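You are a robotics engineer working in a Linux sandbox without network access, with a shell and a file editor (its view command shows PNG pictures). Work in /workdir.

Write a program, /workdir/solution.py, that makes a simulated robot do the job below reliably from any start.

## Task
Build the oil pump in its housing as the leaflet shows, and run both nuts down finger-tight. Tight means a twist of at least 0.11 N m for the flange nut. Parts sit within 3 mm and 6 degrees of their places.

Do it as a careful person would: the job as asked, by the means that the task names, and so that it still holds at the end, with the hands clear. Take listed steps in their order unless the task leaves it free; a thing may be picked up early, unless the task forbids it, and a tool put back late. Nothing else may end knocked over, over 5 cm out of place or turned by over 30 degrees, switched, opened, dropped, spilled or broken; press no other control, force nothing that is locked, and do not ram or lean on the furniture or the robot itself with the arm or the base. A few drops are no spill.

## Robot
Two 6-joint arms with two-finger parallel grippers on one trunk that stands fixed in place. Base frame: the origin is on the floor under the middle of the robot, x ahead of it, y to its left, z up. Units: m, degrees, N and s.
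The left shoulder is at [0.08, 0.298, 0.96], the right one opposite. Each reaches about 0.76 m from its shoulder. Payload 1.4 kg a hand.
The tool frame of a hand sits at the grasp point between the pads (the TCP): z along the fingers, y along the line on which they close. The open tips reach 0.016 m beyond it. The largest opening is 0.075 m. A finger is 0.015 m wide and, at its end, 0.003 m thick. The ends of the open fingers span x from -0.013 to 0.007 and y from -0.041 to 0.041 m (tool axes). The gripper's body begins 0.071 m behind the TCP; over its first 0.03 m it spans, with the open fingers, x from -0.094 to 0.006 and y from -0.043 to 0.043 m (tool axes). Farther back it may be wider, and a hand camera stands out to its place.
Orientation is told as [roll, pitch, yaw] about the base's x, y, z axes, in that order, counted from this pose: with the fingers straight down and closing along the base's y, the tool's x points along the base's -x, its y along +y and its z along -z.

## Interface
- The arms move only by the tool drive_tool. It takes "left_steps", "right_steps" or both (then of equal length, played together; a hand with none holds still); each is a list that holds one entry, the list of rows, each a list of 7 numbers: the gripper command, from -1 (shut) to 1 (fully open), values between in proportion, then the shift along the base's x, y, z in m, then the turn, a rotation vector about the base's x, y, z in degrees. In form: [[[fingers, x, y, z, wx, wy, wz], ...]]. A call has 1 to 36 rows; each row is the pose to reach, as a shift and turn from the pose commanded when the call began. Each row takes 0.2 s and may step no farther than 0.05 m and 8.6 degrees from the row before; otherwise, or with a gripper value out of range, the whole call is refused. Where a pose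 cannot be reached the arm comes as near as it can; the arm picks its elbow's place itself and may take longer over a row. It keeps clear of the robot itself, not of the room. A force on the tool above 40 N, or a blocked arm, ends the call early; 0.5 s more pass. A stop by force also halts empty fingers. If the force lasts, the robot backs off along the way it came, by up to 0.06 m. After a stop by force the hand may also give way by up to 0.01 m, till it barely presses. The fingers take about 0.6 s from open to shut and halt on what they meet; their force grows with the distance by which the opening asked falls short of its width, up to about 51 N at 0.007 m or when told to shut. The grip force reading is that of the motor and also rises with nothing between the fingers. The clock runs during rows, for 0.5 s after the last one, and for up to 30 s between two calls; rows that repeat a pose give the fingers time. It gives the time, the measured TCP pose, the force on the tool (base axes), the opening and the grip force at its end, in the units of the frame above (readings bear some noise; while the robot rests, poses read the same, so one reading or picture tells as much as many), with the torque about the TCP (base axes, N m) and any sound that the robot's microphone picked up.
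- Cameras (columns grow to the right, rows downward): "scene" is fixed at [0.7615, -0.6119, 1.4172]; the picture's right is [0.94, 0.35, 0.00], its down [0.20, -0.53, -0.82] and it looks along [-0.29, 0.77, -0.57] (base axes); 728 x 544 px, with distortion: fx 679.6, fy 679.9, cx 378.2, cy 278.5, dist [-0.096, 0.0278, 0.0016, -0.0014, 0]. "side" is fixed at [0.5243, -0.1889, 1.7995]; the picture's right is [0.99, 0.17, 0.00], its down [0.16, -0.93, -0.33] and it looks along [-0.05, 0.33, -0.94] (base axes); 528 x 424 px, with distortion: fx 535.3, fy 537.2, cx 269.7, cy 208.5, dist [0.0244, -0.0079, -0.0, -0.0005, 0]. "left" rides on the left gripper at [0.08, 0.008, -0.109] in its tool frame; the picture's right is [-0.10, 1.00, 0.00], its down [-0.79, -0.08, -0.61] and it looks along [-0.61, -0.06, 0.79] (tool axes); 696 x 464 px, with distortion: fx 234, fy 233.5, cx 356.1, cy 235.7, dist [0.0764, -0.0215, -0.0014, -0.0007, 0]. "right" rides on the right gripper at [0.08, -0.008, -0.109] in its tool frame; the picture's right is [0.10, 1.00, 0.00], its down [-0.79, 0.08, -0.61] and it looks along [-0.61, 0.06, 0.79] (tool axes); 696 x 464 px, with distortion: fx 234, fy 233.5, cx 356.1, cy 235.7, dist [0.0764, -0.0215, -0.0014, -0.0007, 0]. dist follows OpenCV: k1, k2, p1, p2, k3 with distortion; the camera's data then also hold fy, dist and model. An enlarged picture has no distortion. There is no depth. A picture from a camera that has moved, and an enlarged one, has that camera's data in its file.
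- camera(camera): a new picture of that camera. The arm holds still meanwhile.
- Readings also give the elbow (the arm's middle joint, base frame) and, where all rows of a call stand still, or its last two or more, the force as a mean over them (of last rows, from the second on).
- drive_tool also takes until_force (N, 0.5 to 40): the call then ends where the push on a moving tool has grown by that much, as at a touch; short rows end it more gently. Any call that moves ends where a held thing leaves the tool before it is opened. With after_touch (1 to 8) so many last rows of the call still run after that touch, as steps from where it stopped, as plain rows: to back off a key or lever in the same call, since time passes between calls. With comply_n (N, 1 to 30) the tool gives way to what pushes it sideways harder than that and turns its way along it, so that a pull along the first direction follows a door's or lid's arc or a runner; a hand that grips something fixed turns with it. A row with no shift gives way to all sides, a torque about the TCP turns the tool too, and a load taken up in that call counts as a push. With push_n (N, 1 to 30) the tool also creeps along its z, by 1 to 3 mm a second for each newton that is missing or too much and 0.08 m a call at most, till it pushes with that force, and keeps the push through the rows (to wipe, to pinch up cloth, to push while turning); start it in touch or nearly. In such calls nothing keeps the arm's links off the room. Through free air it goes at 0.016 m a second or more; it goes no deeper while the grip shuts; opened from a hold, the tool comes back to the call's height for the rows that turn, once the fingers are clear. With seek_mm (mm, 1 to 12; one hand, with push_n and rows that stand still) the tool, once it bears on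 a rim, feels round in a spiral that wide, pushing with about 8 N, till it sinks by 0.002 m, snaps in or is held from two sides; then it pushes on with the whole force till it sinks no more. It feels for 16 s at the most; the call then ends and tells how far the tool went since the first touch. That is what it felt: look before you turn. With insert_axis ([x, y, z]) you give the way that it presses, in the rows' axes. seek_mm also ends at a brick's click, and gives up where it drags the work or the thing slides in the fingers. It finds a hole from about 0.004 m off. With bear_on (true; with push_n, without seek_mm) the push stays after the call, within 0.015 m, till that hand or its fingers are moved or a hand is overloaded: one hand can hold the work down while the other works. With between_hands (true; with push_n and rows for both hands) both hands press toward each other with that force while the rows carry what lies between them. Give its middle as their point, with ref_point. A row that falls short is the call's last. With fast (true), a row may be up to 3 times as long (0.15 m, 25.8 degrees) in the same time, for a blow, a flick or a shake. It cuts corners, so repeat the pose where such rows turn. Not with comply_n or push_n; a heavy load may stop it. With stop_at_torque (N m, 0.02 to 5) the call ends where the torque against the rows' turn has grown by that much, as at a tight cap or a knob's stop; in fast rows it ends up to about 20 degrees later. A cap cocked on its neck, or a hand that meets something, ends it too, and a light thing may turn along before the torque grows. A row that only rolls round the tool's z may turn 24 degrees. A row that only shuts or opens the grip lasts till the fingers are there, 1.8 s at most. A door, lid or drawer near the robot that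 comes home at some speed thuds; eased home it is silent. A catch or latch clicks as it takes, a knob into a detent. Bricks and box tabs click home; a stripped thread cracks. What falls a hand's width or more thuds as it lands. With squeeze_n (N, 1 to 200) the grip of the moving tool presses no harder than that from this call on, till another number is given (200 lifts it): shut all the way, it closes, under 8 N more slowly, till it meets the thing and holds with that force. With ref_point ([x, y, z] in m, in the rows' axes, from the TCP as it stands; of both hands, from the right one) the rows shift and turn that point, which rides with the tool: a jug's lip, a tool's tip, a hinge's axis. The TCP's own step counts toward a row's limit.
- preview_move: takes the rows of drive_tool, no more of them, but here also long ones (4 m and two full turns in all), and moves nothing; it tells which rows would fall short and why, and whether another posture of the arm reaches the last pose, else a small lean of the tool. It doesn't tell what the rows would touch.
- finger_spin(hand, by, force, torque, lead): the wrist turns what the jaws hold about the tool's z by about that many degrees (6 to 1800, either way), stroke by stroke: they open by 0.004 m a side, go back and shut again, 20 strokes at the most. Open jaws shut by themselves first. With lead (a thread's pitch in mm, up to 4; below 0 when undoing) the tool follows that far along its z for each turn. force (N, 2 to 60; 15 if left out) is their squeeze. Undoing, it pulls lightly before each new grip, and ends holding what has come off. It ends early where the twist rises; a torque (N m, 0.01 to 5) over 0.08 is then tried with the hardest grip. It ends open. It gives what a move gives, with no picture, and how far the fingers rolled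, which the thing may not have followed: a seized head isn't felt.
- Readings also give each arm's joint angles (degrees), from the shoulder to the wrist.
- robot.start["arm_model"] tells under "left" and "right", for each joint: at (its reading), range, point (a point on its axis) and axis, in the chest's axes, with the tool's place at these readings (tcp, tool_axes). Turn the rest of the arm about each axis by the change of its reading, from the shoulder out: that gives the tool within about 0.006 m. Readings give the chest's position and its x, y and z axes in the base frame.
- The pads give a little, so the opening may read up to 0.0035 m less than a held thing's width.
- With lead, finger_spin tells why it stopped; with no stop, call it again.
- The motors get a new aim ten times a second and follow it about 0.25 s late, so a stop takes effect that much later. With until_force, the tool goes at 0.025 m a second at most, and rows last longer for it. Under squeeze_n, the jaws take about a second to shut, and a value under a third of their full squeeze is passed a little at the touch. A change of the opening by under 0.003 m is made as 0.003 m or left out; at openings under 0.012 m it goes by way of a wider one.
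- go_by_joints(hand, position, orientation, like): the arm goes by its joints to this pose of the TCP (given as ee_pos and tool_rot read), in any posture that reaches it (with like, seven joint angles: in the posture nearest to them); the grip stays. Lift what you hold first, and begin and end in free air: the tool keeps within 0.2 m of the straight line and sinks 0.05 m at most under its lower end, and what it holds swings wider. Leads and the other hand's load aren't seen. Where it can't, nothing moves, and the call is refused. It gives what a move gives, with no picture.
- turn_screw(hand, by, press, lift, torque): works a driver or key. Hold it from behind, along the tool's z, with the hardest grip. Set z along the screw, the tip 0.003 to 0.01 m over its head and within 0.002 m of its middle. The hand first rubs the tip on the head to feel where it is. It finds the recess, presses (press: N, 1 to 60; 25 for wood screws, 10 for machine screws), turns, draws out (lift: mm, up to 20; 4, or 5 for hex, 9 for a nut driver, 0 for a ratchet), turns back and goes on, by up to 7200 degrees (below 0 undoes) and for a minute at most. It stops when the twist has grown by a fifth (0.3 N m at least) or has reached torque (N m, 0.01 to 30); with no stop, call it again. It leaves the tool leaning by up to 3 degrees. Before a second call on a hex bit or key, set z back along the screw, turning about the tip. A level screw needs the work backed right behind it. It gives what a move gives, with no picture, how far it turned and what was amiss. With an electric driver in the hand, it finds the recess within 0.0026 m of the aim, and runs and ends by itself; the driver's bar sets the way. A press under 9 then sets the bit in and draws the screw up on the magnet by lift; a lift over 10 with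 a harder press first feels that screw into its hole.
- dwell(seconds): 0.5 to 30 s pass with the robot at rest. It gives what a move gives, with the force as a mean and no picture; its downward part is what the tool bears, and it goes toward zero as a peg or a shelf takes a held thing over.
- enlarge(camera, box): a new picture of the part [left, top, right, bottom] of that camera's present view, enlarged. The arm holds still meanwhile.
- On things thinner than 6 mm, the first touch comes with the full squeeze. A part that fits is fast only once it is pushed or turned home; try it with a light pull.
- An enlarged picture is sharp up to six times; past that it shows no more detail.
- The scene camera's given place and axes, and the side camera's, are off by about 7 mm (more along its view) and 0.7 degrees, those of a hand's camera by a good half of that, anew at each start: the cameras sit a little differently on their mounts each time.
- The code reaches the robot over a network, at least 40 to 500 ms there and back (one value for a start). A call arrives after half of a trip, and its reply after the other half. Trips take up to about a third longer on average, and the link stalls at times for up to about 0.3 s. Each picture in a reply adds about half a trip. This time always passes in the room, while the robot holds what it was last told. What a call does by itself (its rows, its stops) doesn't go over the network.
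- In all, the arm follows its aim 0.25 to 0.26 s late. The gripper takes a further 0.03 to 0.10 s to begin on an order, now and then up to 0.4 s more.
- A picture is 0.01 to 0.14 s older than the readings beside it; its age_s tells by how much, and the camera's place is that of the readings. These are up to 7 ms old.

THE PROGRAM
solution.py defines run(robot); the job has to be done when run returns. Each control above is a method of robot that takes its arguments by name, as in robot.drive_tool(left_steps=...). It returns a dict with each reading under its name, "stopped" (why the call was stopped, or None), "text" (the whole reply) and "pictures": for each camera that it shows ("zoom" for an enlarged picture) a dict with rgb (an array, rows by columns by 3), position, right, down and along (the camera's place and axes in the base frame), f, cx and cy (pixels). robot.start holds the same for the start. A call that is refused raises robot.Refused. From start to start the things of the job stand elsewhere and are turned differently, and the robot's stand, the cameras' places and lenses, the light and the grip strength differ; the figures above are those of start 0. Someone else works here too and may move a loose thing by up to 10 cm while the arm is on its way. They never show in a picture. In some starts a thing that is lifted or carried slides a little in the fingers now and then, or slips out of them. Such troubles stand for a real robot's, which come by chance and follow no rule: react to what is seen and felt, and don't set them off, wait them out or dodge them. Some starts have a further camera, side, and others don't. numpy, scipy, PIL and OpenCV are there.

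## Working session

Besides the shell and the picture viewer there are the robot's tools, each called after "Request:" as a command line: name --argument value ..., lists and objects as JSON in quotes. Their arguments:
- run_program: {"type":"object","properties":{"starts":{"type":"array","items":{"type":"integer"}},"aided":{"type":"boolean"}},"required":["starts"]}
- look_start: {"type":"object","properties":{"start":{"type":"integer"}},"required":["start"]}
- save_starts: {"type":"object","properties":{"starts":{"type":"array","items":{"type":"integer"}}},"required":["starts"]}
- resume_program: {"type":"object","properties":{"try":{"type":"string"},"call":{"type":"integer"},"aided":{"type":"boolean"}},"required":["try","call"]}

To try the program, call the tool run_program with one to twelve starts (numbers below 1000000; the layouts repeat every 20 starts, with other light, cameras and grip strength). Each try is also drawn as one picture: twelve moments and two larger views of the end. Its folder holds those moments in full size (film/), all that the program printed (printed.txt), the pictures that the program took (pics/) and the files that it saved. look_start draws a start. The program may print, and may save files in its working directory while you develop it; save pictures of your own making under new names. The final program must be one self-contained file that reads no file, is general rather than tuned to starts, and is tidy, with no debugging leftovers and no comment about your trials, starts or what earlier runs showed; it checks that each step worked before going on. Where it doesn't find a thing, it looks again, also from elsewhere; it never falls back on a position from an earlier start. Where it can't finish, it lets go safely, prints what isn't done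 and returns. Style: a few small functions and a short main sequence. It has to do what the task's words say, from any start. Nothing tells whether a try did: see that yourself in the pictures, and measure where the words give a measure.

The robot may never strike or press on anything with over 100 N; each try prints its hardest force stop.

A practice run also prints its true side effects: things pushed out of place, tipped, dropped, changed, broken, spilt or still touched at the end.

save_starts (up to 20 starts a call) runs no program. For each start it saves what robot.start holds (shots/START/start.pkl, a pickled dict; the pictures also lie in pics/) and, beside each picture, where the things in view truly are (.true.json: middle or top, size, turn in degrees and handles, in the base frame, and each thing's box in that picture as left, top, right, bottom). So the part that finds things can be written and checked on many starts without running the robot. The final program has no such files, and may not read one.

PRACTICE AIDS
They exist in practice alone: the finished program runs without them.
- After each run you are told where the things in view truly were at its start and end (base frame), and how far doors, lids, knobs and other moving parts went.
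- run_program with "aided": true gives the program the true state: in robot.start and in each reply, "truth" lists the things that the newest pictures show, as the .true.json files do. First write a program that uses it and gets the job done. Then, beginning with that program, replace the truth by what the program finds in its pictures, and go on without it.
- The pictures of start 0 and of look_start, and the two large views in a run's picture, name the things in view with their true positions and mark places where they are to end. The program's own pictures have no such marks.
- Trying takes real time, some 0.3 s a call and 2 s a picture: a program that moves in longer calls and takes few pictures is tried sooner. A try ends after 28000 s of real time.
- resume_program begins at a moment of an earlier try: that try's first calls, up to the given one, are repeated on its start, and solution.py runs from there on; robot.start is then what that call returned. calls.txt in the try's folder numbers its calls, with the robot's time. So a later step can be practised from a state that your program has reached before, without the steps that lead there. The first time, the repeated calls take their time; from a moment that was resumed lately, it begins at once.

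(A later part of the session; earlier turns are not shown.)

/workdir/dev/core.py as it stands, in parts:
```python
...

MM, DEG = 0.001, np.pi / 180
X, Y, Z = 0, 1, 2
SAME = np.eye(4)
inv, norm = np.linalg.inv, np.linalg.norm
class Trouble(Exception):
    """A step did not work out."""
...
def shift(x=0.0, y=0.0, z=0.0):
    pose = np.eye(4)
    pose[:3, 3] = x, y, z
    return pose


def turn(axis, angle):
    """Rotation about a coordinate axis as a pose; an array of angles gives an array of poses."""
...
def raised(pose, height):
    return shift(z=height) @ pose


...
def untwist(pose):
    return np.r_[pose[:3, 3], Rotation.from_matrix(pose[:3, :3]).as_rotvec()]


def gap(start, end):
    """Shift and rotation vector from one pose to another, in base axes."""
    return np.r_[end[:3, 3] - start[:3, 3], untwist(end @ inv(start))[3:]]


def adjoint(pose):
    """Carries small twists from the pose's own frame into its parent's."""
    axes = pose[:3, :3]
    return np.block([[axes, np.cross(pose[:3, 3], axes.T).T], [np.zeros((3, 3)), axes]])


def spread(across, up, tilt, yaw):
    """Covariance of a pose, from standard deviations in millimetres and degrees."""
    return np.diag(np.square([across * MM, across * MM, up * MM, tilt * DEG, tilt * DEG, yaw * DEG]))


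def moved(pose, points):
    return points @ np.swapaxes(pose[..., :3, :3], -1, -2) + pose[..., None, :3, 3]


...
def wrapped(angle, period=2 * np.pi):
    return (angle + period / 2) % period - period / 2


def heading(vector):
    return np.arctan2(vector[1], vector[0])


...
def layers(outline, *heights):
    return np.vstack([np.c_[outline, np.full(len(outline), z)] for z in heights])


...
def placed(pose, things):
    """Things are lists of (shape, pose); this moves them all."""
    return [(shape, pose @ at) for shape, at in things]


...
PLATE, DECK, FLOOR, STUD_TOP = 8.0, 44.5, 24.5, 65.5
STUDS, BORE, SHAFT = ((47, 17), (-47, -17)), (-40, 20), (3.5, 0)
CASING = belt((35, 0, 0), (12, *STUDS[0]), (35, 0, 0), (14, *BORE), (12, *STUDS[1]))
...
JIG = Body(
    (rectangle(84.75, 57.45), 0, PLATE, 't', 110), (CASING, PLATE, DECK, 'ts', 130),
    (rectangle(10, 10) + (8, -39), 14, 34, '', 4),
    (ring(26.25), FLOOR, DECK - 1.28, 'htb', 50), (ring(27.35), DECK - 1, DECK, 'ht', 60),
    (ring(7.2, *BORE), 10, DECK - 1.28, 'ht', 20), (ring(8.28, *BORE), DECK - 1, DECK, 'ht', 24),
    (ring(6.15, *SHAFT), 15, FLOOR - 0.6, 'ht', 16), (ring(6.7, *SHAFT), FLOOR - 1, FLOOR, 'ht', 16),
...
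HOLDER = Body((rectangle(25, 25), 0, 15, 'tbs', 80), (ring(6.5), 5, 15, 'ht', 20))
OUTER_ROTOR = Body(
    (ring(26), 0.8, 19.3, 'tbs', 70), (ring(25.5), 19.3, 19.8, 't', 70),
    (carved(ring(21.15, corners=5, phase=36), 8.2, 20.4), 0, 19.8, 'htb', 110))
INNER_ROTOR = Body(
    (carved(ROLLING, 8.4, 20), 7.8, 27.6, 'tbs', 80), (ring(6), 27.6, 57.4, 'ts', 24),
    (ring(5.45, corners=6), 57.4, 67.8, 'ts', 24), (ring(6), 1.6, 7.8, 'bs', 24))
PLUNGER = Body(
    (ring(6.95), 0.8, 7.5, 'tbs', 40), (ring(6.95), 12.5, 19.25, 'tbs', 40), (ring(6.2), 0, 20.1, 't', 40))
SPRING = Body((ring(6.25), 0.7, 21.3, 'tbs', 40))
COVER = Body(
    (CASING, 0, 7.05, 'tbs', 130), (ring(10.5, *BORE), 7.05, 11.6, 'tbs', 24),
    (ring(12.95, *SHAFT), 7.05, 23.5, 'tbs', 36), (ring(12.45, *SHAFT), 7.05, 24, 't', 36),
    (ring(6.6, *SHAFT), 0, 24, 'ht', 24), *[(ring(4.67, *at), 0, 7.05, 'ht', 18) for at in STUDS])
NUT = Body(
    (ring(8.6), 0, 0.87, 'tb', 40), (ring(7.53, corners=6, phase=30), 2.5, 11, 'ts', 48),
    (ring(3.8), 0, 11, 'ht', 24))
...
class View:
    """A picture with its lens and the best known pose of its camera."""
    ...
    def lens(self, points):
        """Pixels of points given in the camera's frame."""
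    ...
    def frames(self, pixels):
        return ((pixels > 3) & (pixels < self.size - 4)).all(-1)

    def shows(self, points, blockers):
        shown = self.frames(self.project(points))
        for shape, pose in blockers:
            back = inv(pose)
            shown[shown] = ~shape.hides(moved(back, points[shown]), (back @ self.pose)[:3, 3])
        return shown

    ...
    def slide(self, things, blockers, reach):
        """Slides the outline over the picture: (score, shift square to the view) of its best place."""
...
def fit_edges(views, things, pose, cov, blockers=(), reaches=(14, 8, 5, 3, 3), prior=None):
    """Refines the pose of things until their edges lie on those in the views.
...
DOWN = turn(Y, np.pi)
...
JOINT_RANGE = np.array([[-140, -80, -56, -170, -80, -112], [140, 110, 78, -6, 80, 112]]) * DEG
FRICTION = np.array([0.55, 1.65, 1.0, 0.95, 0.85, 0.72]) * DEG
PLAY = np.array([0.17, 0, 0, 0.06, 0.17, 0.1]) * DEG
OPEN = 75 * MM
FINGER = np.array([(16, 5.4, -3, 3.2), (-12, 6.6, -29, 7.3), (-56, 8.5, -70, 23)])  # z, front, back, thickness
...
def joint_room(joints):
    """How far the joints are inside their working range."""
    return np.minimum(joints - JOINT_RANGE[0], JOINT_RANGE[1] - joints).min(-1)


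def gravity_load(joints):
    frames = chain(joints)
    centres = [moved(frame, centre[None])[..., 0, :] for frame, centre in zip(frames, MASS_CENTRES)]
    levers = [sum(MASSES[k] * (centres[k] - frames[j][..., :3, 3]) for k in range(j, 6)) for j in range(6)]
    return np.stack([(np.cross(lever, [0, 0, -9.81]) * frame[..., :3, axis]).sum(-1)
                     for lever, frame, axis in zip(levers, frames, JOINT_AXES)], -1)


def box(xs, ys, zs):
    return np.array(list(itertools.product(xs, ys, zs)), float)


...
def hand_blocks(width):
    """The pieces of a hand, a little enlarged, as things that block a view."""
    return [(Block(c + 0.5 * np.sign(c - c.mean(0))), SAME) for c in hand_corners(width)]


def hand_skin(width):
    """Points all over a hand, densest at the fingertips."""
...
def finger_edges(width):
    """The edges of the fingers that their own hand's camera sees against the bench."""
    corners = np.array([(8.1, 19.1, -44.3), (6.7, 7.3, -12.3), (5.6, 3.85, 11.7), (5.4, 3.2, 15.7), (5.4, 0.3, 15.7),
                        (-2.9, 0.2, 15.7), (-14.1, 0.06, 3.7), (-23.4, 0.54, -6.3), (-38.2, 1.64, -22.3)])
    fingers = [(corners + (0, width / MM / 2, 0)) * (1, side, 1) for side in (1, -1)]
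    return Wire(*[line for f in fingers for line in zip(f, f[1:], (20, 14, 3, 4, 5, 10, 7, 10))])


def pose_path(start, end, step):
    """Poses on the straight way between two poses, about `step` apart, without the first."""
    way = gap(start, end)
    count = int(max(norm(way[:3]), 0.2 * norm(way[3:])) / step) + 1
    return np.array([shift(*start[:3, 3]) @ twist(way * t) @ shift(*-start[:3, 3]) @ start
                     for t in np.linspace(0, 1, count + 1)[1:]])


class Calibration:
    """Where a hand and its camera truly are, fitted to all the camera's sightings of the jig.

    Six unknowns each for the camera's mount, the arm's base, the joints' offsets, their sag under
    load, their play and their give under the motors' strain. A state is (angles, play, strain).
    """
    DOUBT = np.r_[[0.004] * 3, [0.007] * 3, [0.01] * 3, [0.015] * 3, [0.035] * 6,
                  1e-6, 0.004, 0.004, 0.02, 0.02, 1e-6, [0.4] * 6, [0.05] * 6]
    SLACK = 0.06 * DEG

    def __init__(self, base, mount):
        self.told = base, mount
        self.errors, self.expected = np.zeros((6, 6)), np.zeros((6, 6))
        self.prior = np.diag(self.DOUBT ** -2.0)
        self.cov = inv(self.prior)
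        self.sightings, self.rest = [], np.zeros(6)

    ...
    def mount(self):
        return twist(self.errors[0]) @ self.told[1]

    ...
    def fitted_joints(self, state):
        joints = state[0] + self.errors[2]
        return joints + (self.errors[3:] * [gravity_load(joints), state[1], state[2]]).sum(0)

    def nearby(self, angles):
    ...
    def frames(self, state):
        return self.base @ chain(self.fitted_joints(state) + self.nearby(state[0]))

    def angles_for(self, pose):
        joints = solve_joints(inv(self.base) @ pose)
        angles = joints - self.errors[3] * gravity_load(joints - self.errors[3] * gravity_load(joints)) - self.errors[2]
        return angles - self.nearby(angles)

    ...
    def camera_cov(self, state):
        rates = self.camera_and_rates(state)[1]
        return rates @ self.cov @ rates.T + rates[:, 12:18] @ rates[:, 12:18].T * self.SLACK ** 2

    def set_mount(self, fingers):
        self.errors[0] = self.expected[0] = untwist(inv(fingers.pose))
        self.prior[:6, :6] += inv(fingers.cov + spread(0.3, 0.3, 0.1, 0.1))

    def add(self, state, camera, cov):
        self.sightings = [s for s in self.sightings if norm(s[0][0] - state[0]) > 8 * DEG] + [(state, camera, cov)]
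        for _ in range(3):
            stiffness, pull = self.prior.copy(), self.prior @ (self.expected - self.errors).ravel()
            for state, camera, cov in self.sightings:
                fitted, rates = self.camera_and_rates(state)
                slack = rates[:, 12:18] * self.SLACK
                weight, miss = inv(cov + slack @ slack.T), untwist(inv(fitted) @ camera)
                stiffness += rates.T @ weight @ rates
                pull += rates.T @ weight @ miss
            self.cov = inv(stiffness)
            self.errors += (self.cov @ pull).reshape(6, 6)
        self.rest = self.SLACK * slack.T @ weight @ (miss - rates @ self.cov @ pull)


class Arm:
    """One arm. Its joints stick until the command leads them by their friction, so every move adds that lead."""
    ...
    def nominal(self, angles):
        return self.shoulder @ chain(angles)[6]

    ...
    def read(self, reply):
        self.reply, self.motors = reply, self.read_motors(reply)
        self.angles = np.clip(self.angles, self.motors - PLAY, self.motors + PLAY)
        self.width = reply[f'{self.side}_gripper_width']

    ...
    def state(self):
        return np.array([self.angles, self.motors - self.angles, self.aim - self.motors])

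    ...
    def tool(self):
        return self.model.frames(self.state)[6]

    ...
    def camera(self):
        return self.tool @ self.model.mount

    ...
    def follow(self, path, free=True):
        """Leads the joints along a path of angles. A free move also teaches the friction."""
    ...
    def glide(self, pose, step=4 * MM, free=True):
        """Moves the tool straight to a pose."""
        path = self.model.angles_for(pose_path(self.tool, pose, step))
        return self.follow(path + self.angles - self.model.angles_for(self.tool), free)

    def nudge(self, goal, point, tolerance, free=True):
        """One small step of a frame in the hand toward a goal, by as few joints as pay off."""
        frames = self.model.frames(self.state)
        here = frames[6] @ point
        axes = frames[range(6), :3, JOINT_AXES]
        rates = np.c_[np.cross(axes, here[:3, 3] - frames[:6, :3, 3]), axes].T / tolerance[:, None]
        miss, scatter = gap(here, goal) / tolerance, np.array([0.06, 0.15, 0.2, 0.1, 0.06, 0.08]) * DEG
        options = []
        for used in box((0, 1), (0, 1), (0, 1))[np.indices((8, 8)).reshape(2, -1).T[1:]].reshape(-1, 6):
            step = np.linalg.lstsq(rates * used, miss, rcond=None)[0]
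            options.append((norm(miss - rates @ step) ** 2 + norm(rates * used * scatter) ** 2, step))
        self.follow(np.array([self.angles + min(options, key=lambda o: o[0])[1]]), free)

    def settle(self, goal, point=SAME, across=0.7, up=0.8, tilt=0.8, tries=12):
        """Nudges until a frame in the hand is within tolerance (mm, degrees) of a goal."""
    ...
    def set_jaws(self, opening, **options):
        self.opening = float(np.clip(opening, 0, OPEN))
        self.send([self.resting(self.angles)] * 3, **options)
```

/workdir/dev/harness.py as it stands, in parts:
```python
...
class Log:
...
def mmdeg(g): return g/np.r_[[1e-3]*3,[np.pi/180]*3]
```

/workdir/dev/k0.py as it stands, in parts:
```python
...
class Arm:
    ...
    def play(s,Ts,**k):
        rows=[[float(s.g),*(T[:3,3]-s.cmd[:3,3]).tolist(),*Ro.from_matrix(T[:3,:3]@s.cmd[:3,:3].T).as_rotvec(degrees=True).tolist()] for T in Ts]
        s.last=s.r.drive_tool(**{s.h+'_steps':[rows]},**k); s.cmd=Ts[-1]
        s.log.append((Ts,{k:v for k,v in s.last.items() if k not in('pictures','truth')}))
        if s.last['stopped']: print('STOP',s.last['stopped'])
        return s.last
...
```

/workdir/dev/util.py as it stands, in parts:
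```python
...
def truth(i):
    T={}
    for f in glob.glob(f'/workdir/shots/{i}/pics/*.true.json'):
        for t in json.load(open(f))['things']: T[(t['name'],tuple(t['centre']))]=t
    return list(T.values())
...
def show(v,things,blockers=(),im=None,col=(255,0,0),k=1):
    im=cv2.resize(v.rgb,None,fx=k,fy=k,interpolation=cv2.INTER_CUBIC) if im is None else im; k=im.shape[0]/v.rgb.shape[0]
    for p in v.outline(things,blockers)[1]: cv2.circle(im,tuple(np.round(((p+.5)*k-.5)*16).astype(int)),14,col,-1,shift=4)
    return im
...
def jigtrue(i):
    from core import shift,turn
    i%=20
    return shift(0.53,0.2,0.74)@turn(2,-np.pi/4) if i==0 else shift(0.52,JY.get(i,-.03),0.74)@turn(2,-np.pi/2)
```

```bash
cd /workdir/src; python - <<'E'
s=open('d_arm.py').read()
def rep(a,b):
    global s
    assert s.count(a)==1,a; s=s.replace(a,b)
rep("PLAY = np.array([0.17, 0, 0, 0.06, 0.17, 0.1])","PLAY = np.array([0.18, 0, 0, 0.045, 0.1, 0.07])")
rep("""their sag under
    load, their play and their give under the motors' strain. A state is (angles, play, strain).""","""their sag under
    load and their play. A state is the joints' angles and the part of their play that is taken up.""")
rep(", [0.4] * 6, [0.05] * 6]",", [0.4] * 6]")
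rep("np.zeros((6, 6)), np.zeros((6, 6))","np.zeros((5, 6)), np.zeros((5, 6))")
rep("(self.errors[3:] * [gravity_load(joints), state[1], state[2]]).sum(0)","self.errors[3] * gravity_load(joints) + self.errors[4] * state[1]")
rep("state[1], state[2]\n","state[1]\n")
rep("reshape(6, 6)","reshape(5, 6)")
rep("np.array([self.angles, self.motors - self.angles, self.aim - self.motors])","self.angles, self.motors - self.angles")
rep("norm(miss - rates @ step) ** 2 + norm(rates * used * scatter) ** 2","30 * np.sum((miss - rates @ step) ** 4) + norm(rates * used * scatter) ** 2")
open('d_arm.py','w').write(s)
E
cat >> b_parts.py <<'E'
@dataclass(eq=False)
class Part:
    """A loose part. Sizes are in millimetres; heights are those of its underside above the bench."""
    name: str
    body: Body
    colour: str
    seat: tuple  # where it belongs on the jig
    period: int  # degrees after which it looks the same again; 0 if round
    gates: tuple  # heights at which it enters something
    release: float  # height at which it is let go
    width: float  # between the pads
    tips: float  # of the fingertips above its underside
    axis: tuple = (0, 0)  # of what the pads take hold of
    pose: np.ndarray = None
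    done: bool = False

    @property
    def things(self):
        return [(self.body, SAME)]


def pump_parts():
    """The parts in the leaflet's order."""
    return [Part('outer rotor', OUTER_ROTOR, 'dark', (0, 0, FLOOR), 72, (DECK,), 37.5, 52, 9),
            Part('inner rotor', INNER_ROTOR, 'steel', (*SHAFT, 16.7), 90, (36.5,), 18.5, 12, 38),
            Part('plunger', PLUNGER, 'yellow', (*BORE, 10), 0, (DECK,), 37.5, 13.9, 9.5),
            Part('spring', SPRING, 'blue', (*BORE, 30), 0, (DECK,), 36.5, 13, 10.5),
            Part('cover', COVER, 'steel', (0, 0, DECK), 360, (84.5, STUD_TOP), 46, 25.9, 12.5, SHAFT),
            *[Part('nut', NUT, 'yellow', (*stud, 51.55), 60, (STUD_TOP,), 64, 13, 3.2) for stud in STUDS]]


E
cat > e_bench.py <<'E'
# ---------------------------------------------------------------- the bench

class Bench:
    """The robot's arms and all that is known of the things before them."""

    def __init__(self, robot):
        self.robot = robot
        self.arms = [Arm(robot, side) for side in ('left', 'right')]
        self.parts = pump_parts()
        self.jig, self.fixtures, self.loads = None, [], {}

    def other(self, arm):
        return self.arms[arm is self.arms[0]]

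    def things(self, without=None):
        return self.fixtures + [(p.body, p.pose) for p in self.parts if p.pose is not None and p is not without]

    def landmarks(self):
        """What the cameras take their bearings on, in the jig's frame."""
        return [(JIG, SAME)] + [(p.body, inv(self.jig) @ p.pose) for p in self.parts if p.done and p.body is COVER]

    def hands(self, viewer=None):
        return [block for arm in self.arms
                for block in placed(arm.tool, hand_blocks(arm.width)[:-1 if arm is viewer else None])]

    def obstacles(self, without=None):
        """Points on all known things, on the leaflet behind the jig and over the neighbouring workplace."""
        leaflet = box(np.arange(-0.2, 0.2, 0.01), [0.195], np.arange(0, 0.27, 0.01))
        leaflet[:, Y] += 0.3 * leaflet[:, Z]
        neighbour = box(np.arange(0.345, 0.6, 0.01), np.arange(-0.1, 0.2, 0.01), [0.01, 0.02, 0.03, 0.045])
        return cKDTree(np.vstack([moved(pose, body.skin) for body, pose in self.things(without)]
                                 + [moved(self.jig, np.vstack([leaflet, neighbour]))]))

    def clearance(self, obstacles, poses, skin):
        """How near a hand comes to anything in each pose; parts far from the fingers count as nearer."""
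        points, margin = moved(poses, skin), 0.04 * np.maximum(norm(skin, axis=1) - 0.04, 0)
        near = obstacles.query(points, distance_upper_bound=0.03)[0] - margin
        return np.minimum(near, 3 * (points[..., Z] - self.jig[Z, 3] - 2 * margin)).min(-1)

    def zoom(self, camera, lens, pose, points):
        """An enlarged picture of some points, from a camera at a known pose."""
        pixels = lens.lens(moved(inv(pose), points))
        half = np.clip(np.ptp(pixels, axis=0) / 2 + 6, lens.size / 14, lens.size / 2)
        centre = np.clip((pixels.min(0) + pixels.max(0)) / 2, half, lens.size - half)
        corners = np.r_[centre - half, centre + half].astype(int).tolist()
        view = View(self.robot.enlarge(camera=camera, box=corners)['pictures']['zoom'])
        view.pose = pose
        return view

    def hand_view(self, arm, points=None):
        if points is not None:
            return self.zoom(arm.side, arm.lens, arm.camera, points)
        view = View(self.robot.camera(camera=arm.side)['pictures'][arm.side])
        view.pose = arm.camera
        return view

    def take_bearing(self, arm, view):
        """Corrects a hand camera's view, and that arm's calibration, by where the jig shows in it."""
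        blockers = self.hands(arm) + [t for t in self.things() if t[0] not in dict(self.landmarks())]
        at_jig = adjoint(shift(*-self.jig[:3, 3]) @ view.pose)
        cov = 4 * at_jig @ arm.model.camera_cov(arm.state) @ at_jig.T
        reach = np.clip(3 * np.sqrt(np.trace(cov[:3, :3])), 0.01, 0.08)
        start = shift(*view.slide(placed(self.jig, self.landmarks()), blockers, reach)[1]) @ self.jig
        fit = fit_edges([view], self.landmarks(), start, cov, blockers, (10, 6, 4, 3, 2), self.jig)
        note('bearing', arm.side, fit.quality, gap(self.jig, fit.pose))  # DEV
        if fit.quality < 0.5:
            return False
        view.pose = self.jig @ inv(fit.pose) @ view.pose
        arm.model.add(arm.state, view.pose, inv(at_jig) @ fit.cov @ inv(at_jig).T)
        return True


E
cat > g_motion.py <<'E'
# ---------------------------------------------------------------- getting about

def hand_pose(point, yaw, tilt):
    """The tool at a point, its camera side turned away from `yaw` and its fingers leaning toward it."""
    return shift(*point) @ turn(Z, yaw) @ turn(Y, -tilt) @ DOWN


def joint_path(arm, start, end):
    way = gap(arm.nominal(start), arm.nominal(end))
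    t = np.linspace(0, 1, int(max(norm(way[:3]) / 0.025, abs(end - start).max() / (5 * DEG))) + 4)[1:, None]
    return start + (end - start) * t * t * (3 - 2 * t)


def within_range(angles):
    return np.clip(angles, JOINT_RANGE[0] - 3 * DEG, JOINT_RANGE[1] + 2 * DEG)


def travel(bench, arm, goal):
    """Moves the hand up, across and down to a pose, as high as it takes to clear everything."""
    part, hold = bench.loads.get(arm, (None, None))
    skin = np.vstack([hand_skin(OPEN)[::2]] + ([moved(hold, part.body.skin[::2])] if part else []))
    start, obstacles = arm.tool, bench.obstacles(part)
    for level in np.arange(0.05, 0.3, 0.015) + bench.jig[Z, 3]:
        lifted, above = (raised(pose, max(level - pose[Z, 3], 0)) for pose in (start, goal))
        across = joint_path(arm, *within_range(arm.model.angles_for(np.array([lifted, above]))))
        if bench.clearance(obstacles, arm.model.frames((across, 0))[6], skin).min() > 18 * MM:
            break
    up, down = (within_range(arm.model.angles_for(pose_path(a, b, 9 * MM))) if abs(a - b).max() > MM else []
                for a, b in ((start, lifted), (above, goal)))
    stopped = arm.follow(np.array([*up, *across, *down]))
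    note('travel', arm.side, level, gap(arm.tool, goal))  # DEV
    if stopped:
        raise Trouble(f'the {arm.side} arm was stopped: {stopped}')


def home_pose(arm):
    return hand_pose((0.28, 0.48 * arm.sign, 0.99), 20 * DEG * arm.sign, 8 * DEG)


def viewpoint(arm, target, yaw, dive, distance):
    """The tool pose from which the hand's camera sees a point clear of its own fingers."""
    eye = hand_pose(target, yaw, dive) @ shift(z=-distance)
    return hand_pose(eye[:3, 3], yaw, dive - 20 * DEG) @ shift(*-arm.model.mount[:3, 3])


def face(bench, arm, target, aside, dive, distance):
    """Brings a hand's camera to bear on a point, more from the side if the arm is too short."""
    yaw = heading(target - arm.shoulder[:3, 3]) + aside * DEG * arm.sign
    for extra in range(0, 44, 4):
        pose = viewpoint(arm, target, yaw, min(dive + extra, 64) * DEG, distance + extra * 3 * MM)
        if joint_room(arm.model.angles_for(pose)) > 5 * DEG:
            break
    travel(bench, arm, pose)


def find_fingers(bench, arm):
    """Finds how the camera sits on a hand, from where it sees the fingers."""
    things = [(finger_edges(arm.width), SAME)]
    view = bench.zoom(arm.side, arm.lens, arm.model.mount, box((0, 0.015), (-0.065, 0.065), (-0.04, 0.03)))
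    starts = [shift(*view.pose[:3, Z] * depth * MM) for depth in (-8, 0, 8)]
    starts = [shift(*view.slide(placed(start, things), (), 18 * MM)[1]) @ start for start in starts]
    fit = max((fit_edges([view], things, start, spread(4, 4, 0.3, 0.3), prior=SAME) for start in starts),
              key=lambda f: f.quality)
    note('fingers', fit.quality, untwist(fit.pose))  # DEV
    if fit.quality > 0.6:
        arm.model.set_mount(fit)
    return fit.quality > 0.6


def calibrate(bench, arm):
    """Looks at the jig from several sides; returns the pictures."""
    views, mounted = [], False
    for sight in (0, 50, 0.4), (50, 35, 0.3), (0, 25, 0.28), (-50, 35, 0.3), (15, 62, 0.34):
        face(bench, arm, raised(bench.jig, 0.03)[:3, 3], *sight)
        mounted = mounted or find_fingers(bench, arm)
        view = bench.hand_view(arm)
        if bench.take_bearing(arm, view):
            views.append((view, bench.hands(arm)))
    travel(bench, arm, home_pose(arm))
    if len(views) < 3 or not mounted:
        raise Trouble(f'the {arm.side} camera could not be calibrated')
    return views


E
cat > h_plan.py <<'E'
# ---------------------------------------------------------------- choosing grips

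SPINS = np.arange(0, 360, 6)
TILTS = np.array([12, 18, 24, 30, 36, 42, 48, 54, 60, 66])
JAW_GAP = 12 * MM


def grips_on(part):
    """All tool poses on a part, by spin about its axis and by tilt of the fingers."""
    leaning = turn(Y, -TILTS * DEG) @ DOWN @ shift(-1 * MM, 0, -11 * MM)
    tips = moved(leaning, box(FINGER[0, 1:3], [0], FINGER[0, :1]) * MM)
    leaning[:, Z, 3] -= tips[..., Z].min(1)
    return shift(*np.r_[part.axis, part.tips] * MM) @ turn(Z, SPINS * DEG)[:, None] @ leaning


def grip_costs(bench, arm, part, pose, obstacles, fine):
    """How awkward each grip is with the part at a pose; `fine` work wants a well bent elbow."""
    tools = pose @ grips_on(part)
    angles = arm.model.angles_for(tools)
    room = np.minimum(joint_room(angles), joint_room(arm.model.angles_for(raised(tools, 0.035))))
    usable = room > 0
    clear = np.zeros(room.shape)
    clear[usable] = bench.clearance(obstacles, tools[usable], hand_skin(part.width * MM + JAW_GAP))
    cost = (3 * np.exp(-room / (6 * DEG)) + (1 + 3 * fine) * np.exp((JOINT_RANGE[0, 2] - angles[..., 2]) / (25 * DEG))
            + (angles[..., 5] / (70 * DEG)) ** 2 + ((TILTS - 22) / 25) ** 2 + 30 * np.exp(-clear / (2.5 * MM)))
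    return np.where(usable & (clear > 2.5 * MM), cost, np.inf)


def seat_pose(bench, part, height=None):
    x, y, z = part.seat
    return bench.jig @ shift(x * MM, y * MM, (z if height is None else height) * MM)


def plan_direct(bench, part):
    obstacles, options = bench.obstacles(part), []
    for arm in bench.arms:
        take = grip_costs(bench, arm, part, part.pose, obstacles, False)
        if part.body is NUT:
            take[SPINS % 60 != 30] = np.inf
        put = grip_costs(bench, arm, part, seat_pose(bench, part, part.release + 6), obstacles, True)
        for yaw in SPINS[SPINS % (part.period if part.period > 60 else 6) == 0]:
            cost = take + np.roll(put, -yaw // 6, axis=0)
            options.append((cost.min(), arm, np.unravel_index(cost.argmin(), cost.shape), yaw))
    cost, arm, index, yaw = min(options, key=lambda o: o[0])
    note('plan', part.name, cost, arm.side, SPINS[index[0]], TILTS[index[1]], yaw)  # DEV
    return cost, arm, grips_on(part)[index], yaw * DEG


E
cd ../dev; cat > build.py <<'E'
import glob,sys
src=''.join(open(f).read() for f in sorted(glob.glob('/workdir/src/[a-z]_*.py'))).rstrip()+'\n'
open('/workdir/dev/core.py','w').write(src.replace('\nMM, DEG =','from harness import note, snap\nMM, DEG =',1))
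if 'final' in sys.argv: open('/workdir/solution.py','w').write(''.join(l for l in src.splitlines(True) if not l.rstrip().endswith('# DEV')))
E
cat >> harness.py <<'E'
CUR=[None]
def fmt(x):
    if isinstance(x,np.ndarray) and x.shape==(6,): return mmdeg(x)
    if isinstance(x,float): return round(float(x),4)
    return x
def note(*a):
    (CUR[0].say if CUR[0] else print)(*map(fmt,a))
def snap(tag,views,things,blockers=()):
    import os,cv2; from util import show
    if not CUR[0]: return
    os.makedirs('snap',exist_ok=True)
    ims=[cv2.resize(show(v,things,getattr(v,'blockers',[])+list(blockers)),(696,464)) for v in views]
    ims=[i[::-1,::-1] if v.size[0]==696 else i for i,v in zip(ims,views)]
    cv2.imwrite(f'snap/{CUR[0].n:04d}_{tag.replace(" ","_")}.jpg',np.hstack(ims)[...,::-1])
E
sed -i 's/        pickle.dump((.start.,{},s.strip(robot.start)),s.rec)/&; CUR[0]=s/' harness.py; python build.py
cat > t4.py <<'E'
from util import *; from core import *
import time
NAMES={'outer rotor':'outer rotor','inner rotor':'inner rotor','plunger':'relief plunger','spring':'relief spring','cover':'pump cover','nut':'flange nut'}
def from_truth(b,tr):
    tr=list(tr)
    for p in b.parts:
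        c=[t for t in tr if t['name']==NAMES[p.name]]
        if c: t=c[0]; tr=[x for x in tr if x['centre']!=t['centre']]; p.pose=shift(*t['centre'][:2],t['foot_top_z'][0])@turn(Z,t['yaw']*DEG)
def fake(i):
    class R: pass
    R.start=start(i); b=Bench(R); b.jig=jigtrue(i); b.fixtures=[(JIG,b.jig),(HOLDER,b.jig@shift(-.155,.04))]; from_truth(b,truth(i)); return b
if __name__=='__main__':
  import core; core.note=lambda *a:print(f'{a[1][:5]} {a[2]:.1f} {a[3][0]} {a[5]}',end=' | ')
  for i in range(20):
    b=fake(i); t=time.time(); print(i,end=' ')
    for p in b.parts:
        plan_direct(b,p); p.pose=seat_pose(b,p); p.done=True
    print(round(time.time()-t,1))
E
python t4.py
```

```text
0 outer 1.8 l 24 | inner 0.9 l 30 | plung 1.3 l 24 | sprin 1.3 l 24 | cover inf l 12 | nut inf l 12 | nut 13.4 l 12 | 3.8
1 outer 2.6 l 36 | inner 1.2 r 30 | plung 2.3 l 36 | sprin 4.2 l 36 | cover 1.1 r 30 | nut 3.7 r 42 | nut 2.1 l 30 | 4.2
2 outer 2.4 l 36 | inner 2.0 r 42 | plung 2.4 l 30 | sprin 2.2 r 36 | cover 1.6 r 30 | nut 1.7 r 30 | nut inf l 12 | 4.0
3 outer 1.4 r 30 | inner 1.2 r 30 | plung 2.1 r 36 | sprin 4.5 r 42 | cover 1.0 r 24 | nut 1.5 r 24 | nut 2.1 r 24 | 4.6
4 outer 4.2 l 42 | inner 1.3 r 30 | plung 2.1 r 36 | sprin 4.2 l 48 | cover 1.0 r 30 | nut 1.6 r 30 | nut 1.7 r 30 | 3.9
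5 outer 2.0 r 30 | inner 1.0 r 30 | plung 2.4 r 36 | sprin 2.2 r 36 | cover 1.2 r 30 | nut 1.8 r 30 | nut 2.0 r 30 | 4.1
6 outer 1.7 r 30 | inner 2.2 l 36 | plung 1.9 r 30 | sprin 1.8 r 30 | cover 3.0 r 24 | nut 1.6 r 30 | nut 4.6 r 30 | 4.2
7 outer 2.3 l 30 | inner 1.1 l 30 | plung 1.9 l 30 | sprin 1.9 l 30 | cover 1.5 r 36 | nut 2.3 r 36 | nut 2.5 r 36 | 3.8
8 outer 1.9 r 30 | inner 2.5 r 42 | plung 2.3 l 36 | sprin 3.1 l 36 | cover 1.1 r 30 | nut 2.4 r 36 | nut inf l 12 | 4.7
9 outer 1.3 r 24 | inner 0.6 r 24 | plung 1.6 r 30 | sprin 3.6 l 42 | cover 3.6 r 24 | nut 1.5 r 24 | nut 1.6 r 30 | 4.4
10 outer 1.7 r 30 | inner 0.7 r 24 | plung 1.5 r 30 | sprin 3.3 r 42 | cover inf l 12 | nut 1.6 r 30 | nut 1.7 r 24 | 4.0
11 outer 2.0 l 30 | inner 1.1 l 30 | plung 1.9 l 30 | sprin 1.9 l 30 | cover 2.7 r 42 | nut 2.5 r 30 | nut 1.6 l 30 | 4.1
12 outer 1.6 l 30 | inner 1.1 l 24 | plung 1.7 l 30 | sprin 2.1 l 30 | cover 2.9 r 42 | nut 2.1 l 30 | nut 1.6 l 24 | 4.4
13 outer 2.2 r 36 | inner 1.3 r 36 | plung 2.2 r 36 | sprin 2.3 l 30 | cover 1.2 r 30 | nut 1.9 r 30 | nut 1.7 l 30 | 4.1
14 outer 3.0 r 42 | inner 1.5 l 36 | plung 2.3 l 36 | sprin 7.7 l 48 | cover 10.4 r 30 | nut 1.9 r 30 | nut 2.0 r 30 | 3.8
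15 outer 2.4 l 36 | inner 1.0 r 30 | plung 2.2 r 36 | sprin 2.3 l 36 | cover 5.9 r 36 | nut 1.9 r 30 | nut 1.9 l 30 | 4.6
16 outer 1.6 r 24 | inner 1.1 r 30 | plung 2.7 l 36 | sprin 1.8 r 30 | cover 1.1 r 30 | nut 1.6 r 30 | nut 1.7 r 30 | 4.9
17 outer 1.8 r 30 | inner 0.9 r 30 | plung 2.3 l 36 | sprin 2.3 l 36 | cover 1.5 r 30 | nut 1.7 r 30 | nut 2.2 r 30 | 6.6
18 outer 3.5 l 42 | inner 1.5 r 36 | plung 2.3 l 36 | sprin 4.7 r 36 | cover 5.3 r 30 | nut 2.7 r 30 | nut 1.8 l 30 | 6.7
19 outer 2.2 l 30 | inner 0.8 l 30 | plung 2.1 l 30 | sprin 1.7 l 30 | cover 4.8 l 42 | nut 2.2 l 30 | nut 5.1 l 30 | 7.4
```

```bash
cd /workdir/src; cat > i_handle.py <<'E'
# ---------------------------------------------------------------- taking and placing

def around(part, pose, margin):
    return moved(pose, box(*np.c_[part.body.low * MM - margin, part.body.high * MM + margin]))


def look_closely(bench, arm, part, reach):
    """Updates a resting part's pose from the hand's camera; False if it is not there."""
    view = bench.hand_view(arm, around(part, part.pose, reach))
    blockers = bench.hands(arm) + bench.things(part)
    start = shift(*view.slide(placed(part.pose, part.things), blockers, reach)[1]) @ part.pose
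    fit = fit_edges([view], part.things, start, spread(1.5, 1, 0.4, 5), blockers, prior=part.pose)
    note('look', part.name, fit.quality, gap(part.pose, fit.pose))  # DEV
    snap('look ' + part.name, [view], placed(fit.pose, part.things), blockers)  # DEV
    if fit.quality > 0.4:
        part.pose = fit.pose
    return fit.quality > 0.4


def pick(bench, arm, part, grip):
    above = (part.body.high[Z] - part.tips + 10) * MM
    arm.opening = part.width * MM + JAW_GAP
    travel(bench, arm, raised(part.pose @ grip, above))
    if not look_closely(bench, arm, part, 12 * MM):
        raise Trouble(f'the {part.name} is not where it was')
    arm.settle(raised(part.pose @ grip, above), across=1.5, up=4, tilt=1.5)
    arm.glide(raised(part.pose @ grip, 1 * MM))
    look_closely(bench, arm, part, 5 * MM)
    arm.settle(part.pose @ grip, across=0.8, up=0.8)
    note('at grip', gap(arm.tool, part.pose @ grip))  # DEV
    hold = inv(arm.tool) @ part.pose
    arm.set_jaws(0)
    note('shut', arm.width, gap(arm.tool, part.pose @ grip), arm.reply[arm.side + '_grip_force'])  # DEV
    bench.loads[arm] = part, hold
    arm.glide(raised(arm.tool, 15 * MM))


def watch_from_aside(bench, arm, target):
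    face(bench, arm, target, -25, 52, 0.38)


def measure_held(bench, arm):
    """Finds how the part sits in the hand, with both hands' cameras."""
    part, hold = bench.loads[arm]
    part.pose = arm.tool @ hold
    region = np.vstack([around(part, part.pose, 5 * MM), moved(bench.jig, layers(CASING, PLATE, DECK) * MM)])
    views = []
    for viewer in arm, bench.other(arm):
        view = bench.hand_view(viewer, region)
        if bench.take_bearing(viewer, view):
            views.append(view)
    blockers, guess = bench.hands(arm)[:6] + bench.hands(arm)[-7:-1] + bench.things(part), arm.tool @ hold
    blockers = placed(arm.tool, hand_blocks(part.width * MM)[:-1]) + bench.things(part)
    fit = fit_edges(views, part.things, guess, spread(1, 1, 1, 1.5), blockers)
    note('held', part.name, np.round(fit.shares, 2), gap(guess, fit.pose), np.sqrt(np.diag(fit.cov)))  # DEV
    snap('held ' + part.name, views, placed(fit.pose, part.things), blockers)  # DEV
    part.pose = fit.pose
    bench.loads[arm] = part, inv(arm.tool) @ fit.pose
    return bench.loads[arm][1]


E
cd ../dev; python build.py; cat > exp.py <<'E'
from core import *
from harness import *
from t4 import from_truth,NAMES
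def setup(robot):
    robot=Log(robot); b=Bench(robot)
    pc=[t for t in robot.truth if t['name']=='panel cover'][0]
    b.jig=shift(*pc['centre'][:2],0.74)@turn(Z,pc['yaw']*DEG)@shift(-0.44,0.03)
    b.fixtures=[(JIG,b.jig),(HOLDER,b.jig@shift(-.155,.04))]; from_truth(b,robot.truth)
    for a in b.arms: travel(b,a,home_pose(a))
    for c in('scene','side'): robot.camera(camera=c); from_truth(b,robot.truth)
    for a in b.arms: calibrate(b,a)
    return b
def true(b,part):
    for t in b.robot.truth:
        if t['name']==NAMES[part.name]: note('TRUE',part.name,(inv(b.jig)@[*t['centre'],1])[:3]*1e3,t['yaw']-heading(b.jig[:,0])/DEG,t.get('tilt'),{k:v for k,v in t.items() if k not in('name','centre','yaw','tilt','size','box')})
def peek(b,part,tag):
    pts=moved(b.jig,layers(CASING,PLATE,DECK+30)*MM); vs=[b.hand_view(a,pts) for a in b.arms]
    snap(tag,vs,[(HOLDER,shift(0,0,9))]); true(b,part)
def ft(a): return a.reply[a.side+'_wrist_force'],a.reply[a.side+'_torque'],a.width
E
cd ..; cat > solution.py <<'E'
import sys; sys.path.insert(0,'/workdir/dev')
from exp import *
def run(robot):
    b=setup(robot); robot=b.robot
    only_nut=b.jig[Y,3]<-0.07
    for part in b.parts[5:6] if only_nut else b.parts[:5]:
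        cost,a,grip,yaw=plan_direct(b,part); o=b.other(a)
        pick(b,a,part,grip); hold=b.loads[a][1]
        at=lambda z:seat_pose(b,part,z)@turn(Z,yaw)
        g=part.gates[0]
        travel(b,a,at(g+14)@inv(hold)); watch_from_aside(b,o,at(DECK)[:3,3])
        hold=measure_held(b,a); true(b,part)
        for g in part.gates:
            a.glide(at(g+4)@inv(hold))
            for i in range(4):
                ok=a.settle(at(g+2.5),hold,across=.4,up=1.2,tilt=.6); hold=measure_held(b,a); e=gap(part.pose,at(g)); note('hover',ok,e)
                if norm(e[:2])<0.6*MM: break
            z=g+2
            while z>max(part.release,g-8):
                z=max(z-4,part.release); a.glide(at(z)@inv(hold),2*MM,False); note('down',z,gap(a.tool@hold,at(z)),ft(a))
        a.glide(at(part.release)@inv(hold),2*MM,False); note('down',gap(a.tool@hold,at(part.release)),ft(a))
        hold=measure_held(b,a); note('final',gap(part.pose,at(part.release))); true(b,part)
        if only_nut:
            c=seat_pose(b,part); spin=lambda T,ang:c@turn(Z,ang)@inv(c)@T
            for k in range(14):
                T=a.tool; z=(inv(b.jig)@T@hold)[Z,3]/MM
                if k: 
                    a.set_jaws(0.03); T=at(z)@inv(hold); a0=wrapped(heading(a.tool[:,Y])-heading(T[:,Y]))
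                    a.follow(a.model.angles_for(spin(T,np.linspace(a0,60*DEG,18)[1:]))); T=spin(T,60*DEG); note('back',gap(a.tool,T)); a.settle(T,across=1,up=1); peek(b,part,'open'); a.set_jaws(0)
                n=18 if k else 9; P=spin(raised(at(z)@inv(hold),-1*MM),np.linspace(60*DEG*(k>0),-60*DEG,n)[1:])
                a.follow(a.model.angles_for(P),False); note('stroke',k,gap(a.tool,P[-1]),'z',(inv(b.jig)@a.tool@hold)[Z,3]/MM,ft(a))
        a.set_jaws(part.width*MM+8*MM); peek(b,part,'released')
        a.glide(raised(a.tool,0.04)); peek(b,part,'up')
        del b.loads[a]; part.pose=at(None); part.done=True
        for x in(o,a): travel(b,x,home_pose(x))
E
```

```text
(no output)
```

Request:
run_program --starts '[7,17,5,9,16]' --aided true

```text
start 7: the program ran to its end; ended at 503 s after 253 calls; force stops 0; side effects: none; picture: runs/010_start7/film.png
truly, at the start (base frame, m): outer rotor middle [0.465, 0.148, 0.75], turned 137.0 degrees; inner rotor middle [0.411, 0.329, 0.774], turned -112.0 degrees; relief plunger middle [0.406, 0.261, 0.75], turned 122.0 degrees; relief spring middle [0.567, 0.286, 0.751], turned 136.0 degrees; pump cover middle [0.471, -0.137, 0.752], turned -109.0 degrees; flange nut middle [0.623, -0.198, 0.745], turned -93.0 degrees; flange nut middle [0.578, -0.194, 0.745], turned 106.0 degrees; panel cover middle [0.49, -0.42, 0.768], turned -90.0 degrees; pump relay middle [0.63, -0.446, 0.764], turned -90.0 degrees; horn relay middle [0.63, -0.498, 0.764], turned -90.0 degrees; fan relay middle [0.63, -0.394, 0.764], turned -90.0 degrees; fan relay middle [0.63, -0.342, 0.764], turned -90.0 degrees
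truly, at the end (base frame, m): outer rotor middle [0.52, 0.02, 0.774], turned 126.0 degrees; inner rotor middle [0.52, 0.016, 0.79], turned 180.0 degrees; relief plunger middle [0.54, 0.06, 0.76], turned 102.0 degrees; relief spring middle [0.54, 0.06, 0.781], turned 110.0 degrees; pump cover middle [0.519, 0.019, 0.796], turned -90.0 degrees; flange nut middle [0.623, -0.198, 0.745], turned -93.0 degrees; flange nut middle [0.578, -0.194, 0.745], turned 106.0 degrees; panel cover middle [0.49, -0.42, 0.768], turned -90.0 degrees; horn relay middle [0.63, -0.498, 0.764], turned -90.0 degrees; pump relay middle [0.63, -0.446, 0.764], turned -90.0 degrees; fan relay middle [0.63, -0.394, 0.764], turned -90.0 degrees; fan relay middle [0.63, -0.342, 0.764], turned -90.0 degrees

start 17: the program crashed; ended at 181 s after 81 calls; force stops 0; side effects: none; picture: runs/010_start17/film.png
truly, at the start (base frame, m): outer rotor middle [0.419, -0.032, 0.75], turned -31.0 degrees; inner rotor middle [0.46, -0.173, 0.774], turned 154.0 degrees; relief plunger middle [0.486, 0.24, 0.75], turned 77.0 degrees; relief spring middle [0.571, 0.207, 0.751], turned 99.0 degrees; pump cover middle [0.568, -0.162, 0.752], turned -157.0 degrees; flange nut middle [0.435, -0.269, 0.745], turned 152.0 degrees; flange nut middle [0.344, -0.271, 0.745], turned 173.0 degrees; panel cover middle [0.49, -0.47, 0.768], turned -90.0 degrees; pump relay middle [0.63, -0.496, 0.764], turned -90.0 degrees; fan relay middle [0.63, -0.444, 0.764], turned -90.0 degrees; horn relay middle [0.63, -0.548, 0.764], turned -90.0 degrees; fan relay middle [0.63, -0.392, 0.764], turned -90.0 degrees
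truly, at the end (base frame, m): outer rotor middle [0.52, -0.03, 0.774], turned -18.0 degrees; inner rotor middle [0.453, -0.177, 0.774], turned 155.0 degrees; relief plunger middle [0.486, 0.24, 0.75], turned 77.0 degrees; relief spring middle [0.571, 0.207, 0.751], turned 99.0 degrees; pump cover middle [0.633, -0.172, 0.752], turned -158.0 degrees; flange nut middle [0.435, -0.269, 0.745], turned 152.0 degrees; flange nut middle [0.344, -0.271, 0.745], turned 173.0 degrees; fan relay middle [0.63, -0.392, 0.764], turned -90.0 degrees; panel cover middle [0.49, -0.47, 0.768], turned -90.0 degrees; fan relay middle [0.63, -0.444, 0.764], turned -90.0 degrees; leaflet middle [0.819, -0.03, 0.873], turned -90.0 degrees; pump relay middle [0.63, -0.496, 0.764], turned -90.0 degrees; horn relay middle [0.63, -0.548, 0.764], turned -90.0 degrees
Traceback (most recent call last):
  File "solution.py", line 11, in run
    travel(b,a,at(g+14)@inv(hold)); watch_from_aside(b,o,at(DECK)[:3,3])
    ~~~~~~^^^^^^^^^^^^^^^^^^^^^^^^
  File "/workdir/dev/core.py", line 834, in travel
    raise Trouble(f'the {arm.side} arm was stopped: {stopped}')
core.Trouble: the right arm was stopped: stopped in row 10 (right hand): the held thing left the tool; the commanded pose is now the measured one

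start 5: the program crashed; ended at 95 s after 43 calls; force stops 0; side effects: none; picture: runs/010_start5/film.png
truly, at the start (base frame, m): outer rotor middle [0.326, -0.222, 0.75], turned -73.0 degrees; inner rotor middle [0.508, -0.147, 0.774], turned 68.0 degrees; relief plunger middle [0.32, 0.2, 0.75], turned 140.0 degrees; relief spring middle [0.337, 0.16, 0.751], turned -63.0 degrees; pump cover middle [0.595, -0.183, 0.752], turned -96.0 degrees; flange nut middle [0.476, -0.224, 0.745], turned -100.0 degrees; flange nut middle [0.427, -0.206, 0.745], turned -17.0 degrees; panel cover middle [0.49, -0.47, 0.768], turned -90.0 degrees; fan relay middle [0.63, -0.392, 0.764], turned -90.0 degrees; fan relay middle [0.63, -0.444, 0.764], turned -90.0 degrees
truly, at the end (base frame, m): outer rotor middle [0.314, -0.219, 0.75], turned -73.0 degrees; inner rotor middle [0.508, -0.147, 0.774], turned 68.0 degrees; relief plunger middle [0.32, 0.2, 0.75], turned 140.0 degrees; relief spring middle [0.337, 0.16, 0.751], turned -63.0 degrees; pump cover middle [0.595, -0.183, 0.752], turned -96.0 degrees; flange nut middle [0.476, -0.224, 0.745], turned -100.0 degrees; flange nut middle [0.427, -0.206, 0.745], turned -17.0 degrees; panel cover middle [0.49, -0.47, 0.768], turned -90.0 degrees; fan relay middle [0.63, -0.392, 0.764], turned -90.0 degrees; fan relay middle [0.63, -0.444, 0.764], turned -90.0 degrees; pump relay middle [0.63, -0.496, 0.764], turned -90.0 degrees
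Traceback (most recent call last):
  File "solution.py", line 11, in run
    travel(b,a,at(g+14)@inv(hold)); watch_from_aside(b,o,at(DECK)[:3,3])
    ~~~~~~^^^^^^^^^^^^^^^^^^^^^^^^
  File "/workdir/dev/core.py", line 834, in travel
    raise Trouble(f'the {arm.side} arm was stopped: {stopped}')
core.Trouble: the right arm was stopped: stopped in row 7 (right hand): the held thing left the tool; the commanded pose is now the measured one

start 9: the program crashed; ended at 0 s after 0 calls; force stops 0; side effects: none; picture: runs/010_start9/film.png
truly, at the start (base frame, m): outer rotor middle [0.376, 0.038, 0.75], turned 9.0 degrees; inner rotor middle [0.351, -0.23, 0.774], turned 80.0 degrees; relief plunger middle [0.456, 0.03, 0.75], turned 48.0 degrees; relief spring middle [0.599, 0.089, 0.751], turned -173.0 degrees; pump cover middle [0.558, -0.301, 0.752], turned 29.0 degrees; flange nut middle [0.411, -0.279, 0.745], turned -135.0 degrees; flange nut middle [0.495, 0.002, 0.745], turned -64.0 degrees
truly, at the end (base frame, m): outer rotor middle [0.376, 0.038, 0.75], turned 9.0 degrees; inner rotor middle [0.351, -0.23, 0.774], turned 80.0 degrees; relief plunger middle [0.456, 0.03, 0.75], turned 48.0 degrees; relief spring middle [0.599, 0.089, 0.751], turned -173.0 degrees; pump cover middle [0.558, -0.301, 0.752], turned 29.0 degrees; flange nut middle [0.411, -0.279, 0.745], turned -135.0 degrees; flange nut middle [0.495, 0.002, 0.745], turned -64.0 degrees
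Traceback (most recent call last):
  File "solution.py", line 4, in run
    b=setup(robot); robot=b.robot
  File "/workdir/dev/exp.py", line 6, in setup
    pc=[t for t in robot.truth if t['name']=='panel cover'][0]
       ~~~~~~~~~~~~~~~~~~~~~~~~~~~~~~~~~~~~~~~~~~~~~~~~~~~~^^^
IndexError: list index out of range

start 16: the program crashed; ended at 0 s after 0 calls; force stops 0; side effects: none; picture: runs/010_start16/film.png
truly, at the start (base frame, m): outer rotor middle [0.343, 0.042, 0.75], turned -83.0 degrees; inner rotor middle [0.466, 0.104, 0.774], turned 95.0 degrees; relief plunger middle [0.539, 0.214, 0.75], turned 86.0 degrees; relief spring middle [0.389, -0.095, 0.751], turned -44.0 degrees; pump cover middle [0.556, -0.23, 0.752], turned -74.0 degrees; flange nut middle [0.384, -0.135, 0.745], turned 53.0 degrees; flange nut middle [0.377, -0.299, 0.745], turned 33.0 degrees
truly, at the end (base frame, m): outer rotor middle [0.343, 0.042, 0.75], turned -83.0 degrees; inner rotor middle [0.466, 0.104, 0.774], turned 95.0 degrees; relief plunger middle [0.539, 0.214, 0.75], turned 86.0 degrees; relief spring middle [0.389, -0.095, 0.751], turned -44.0 degrees; pump cover middle [0.556, -0.23, 0.752], turned -74.0 degrees; flange nut middle [0.384, -0.135, 0.745], turned 53.0 degrees; flange nut middle [0.377, -0.299, 0.745], turned 33.0 degrees
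Traceback (most recent call last):
  File "solution.py", line 4, in run
    b=setup(robot); robot=b.robot
  File "/workdir/dev/exp.py", line 6, in setup
    pc=[t for t in robot.truth if t['name']=='panel cover'][0]
       ~~~~~~~~~~~~~~~~~~~~~~~~~~~~~~~~~~~~~~~~~~~~~~~~~~~~^^^
IndexError: list index out of range
```

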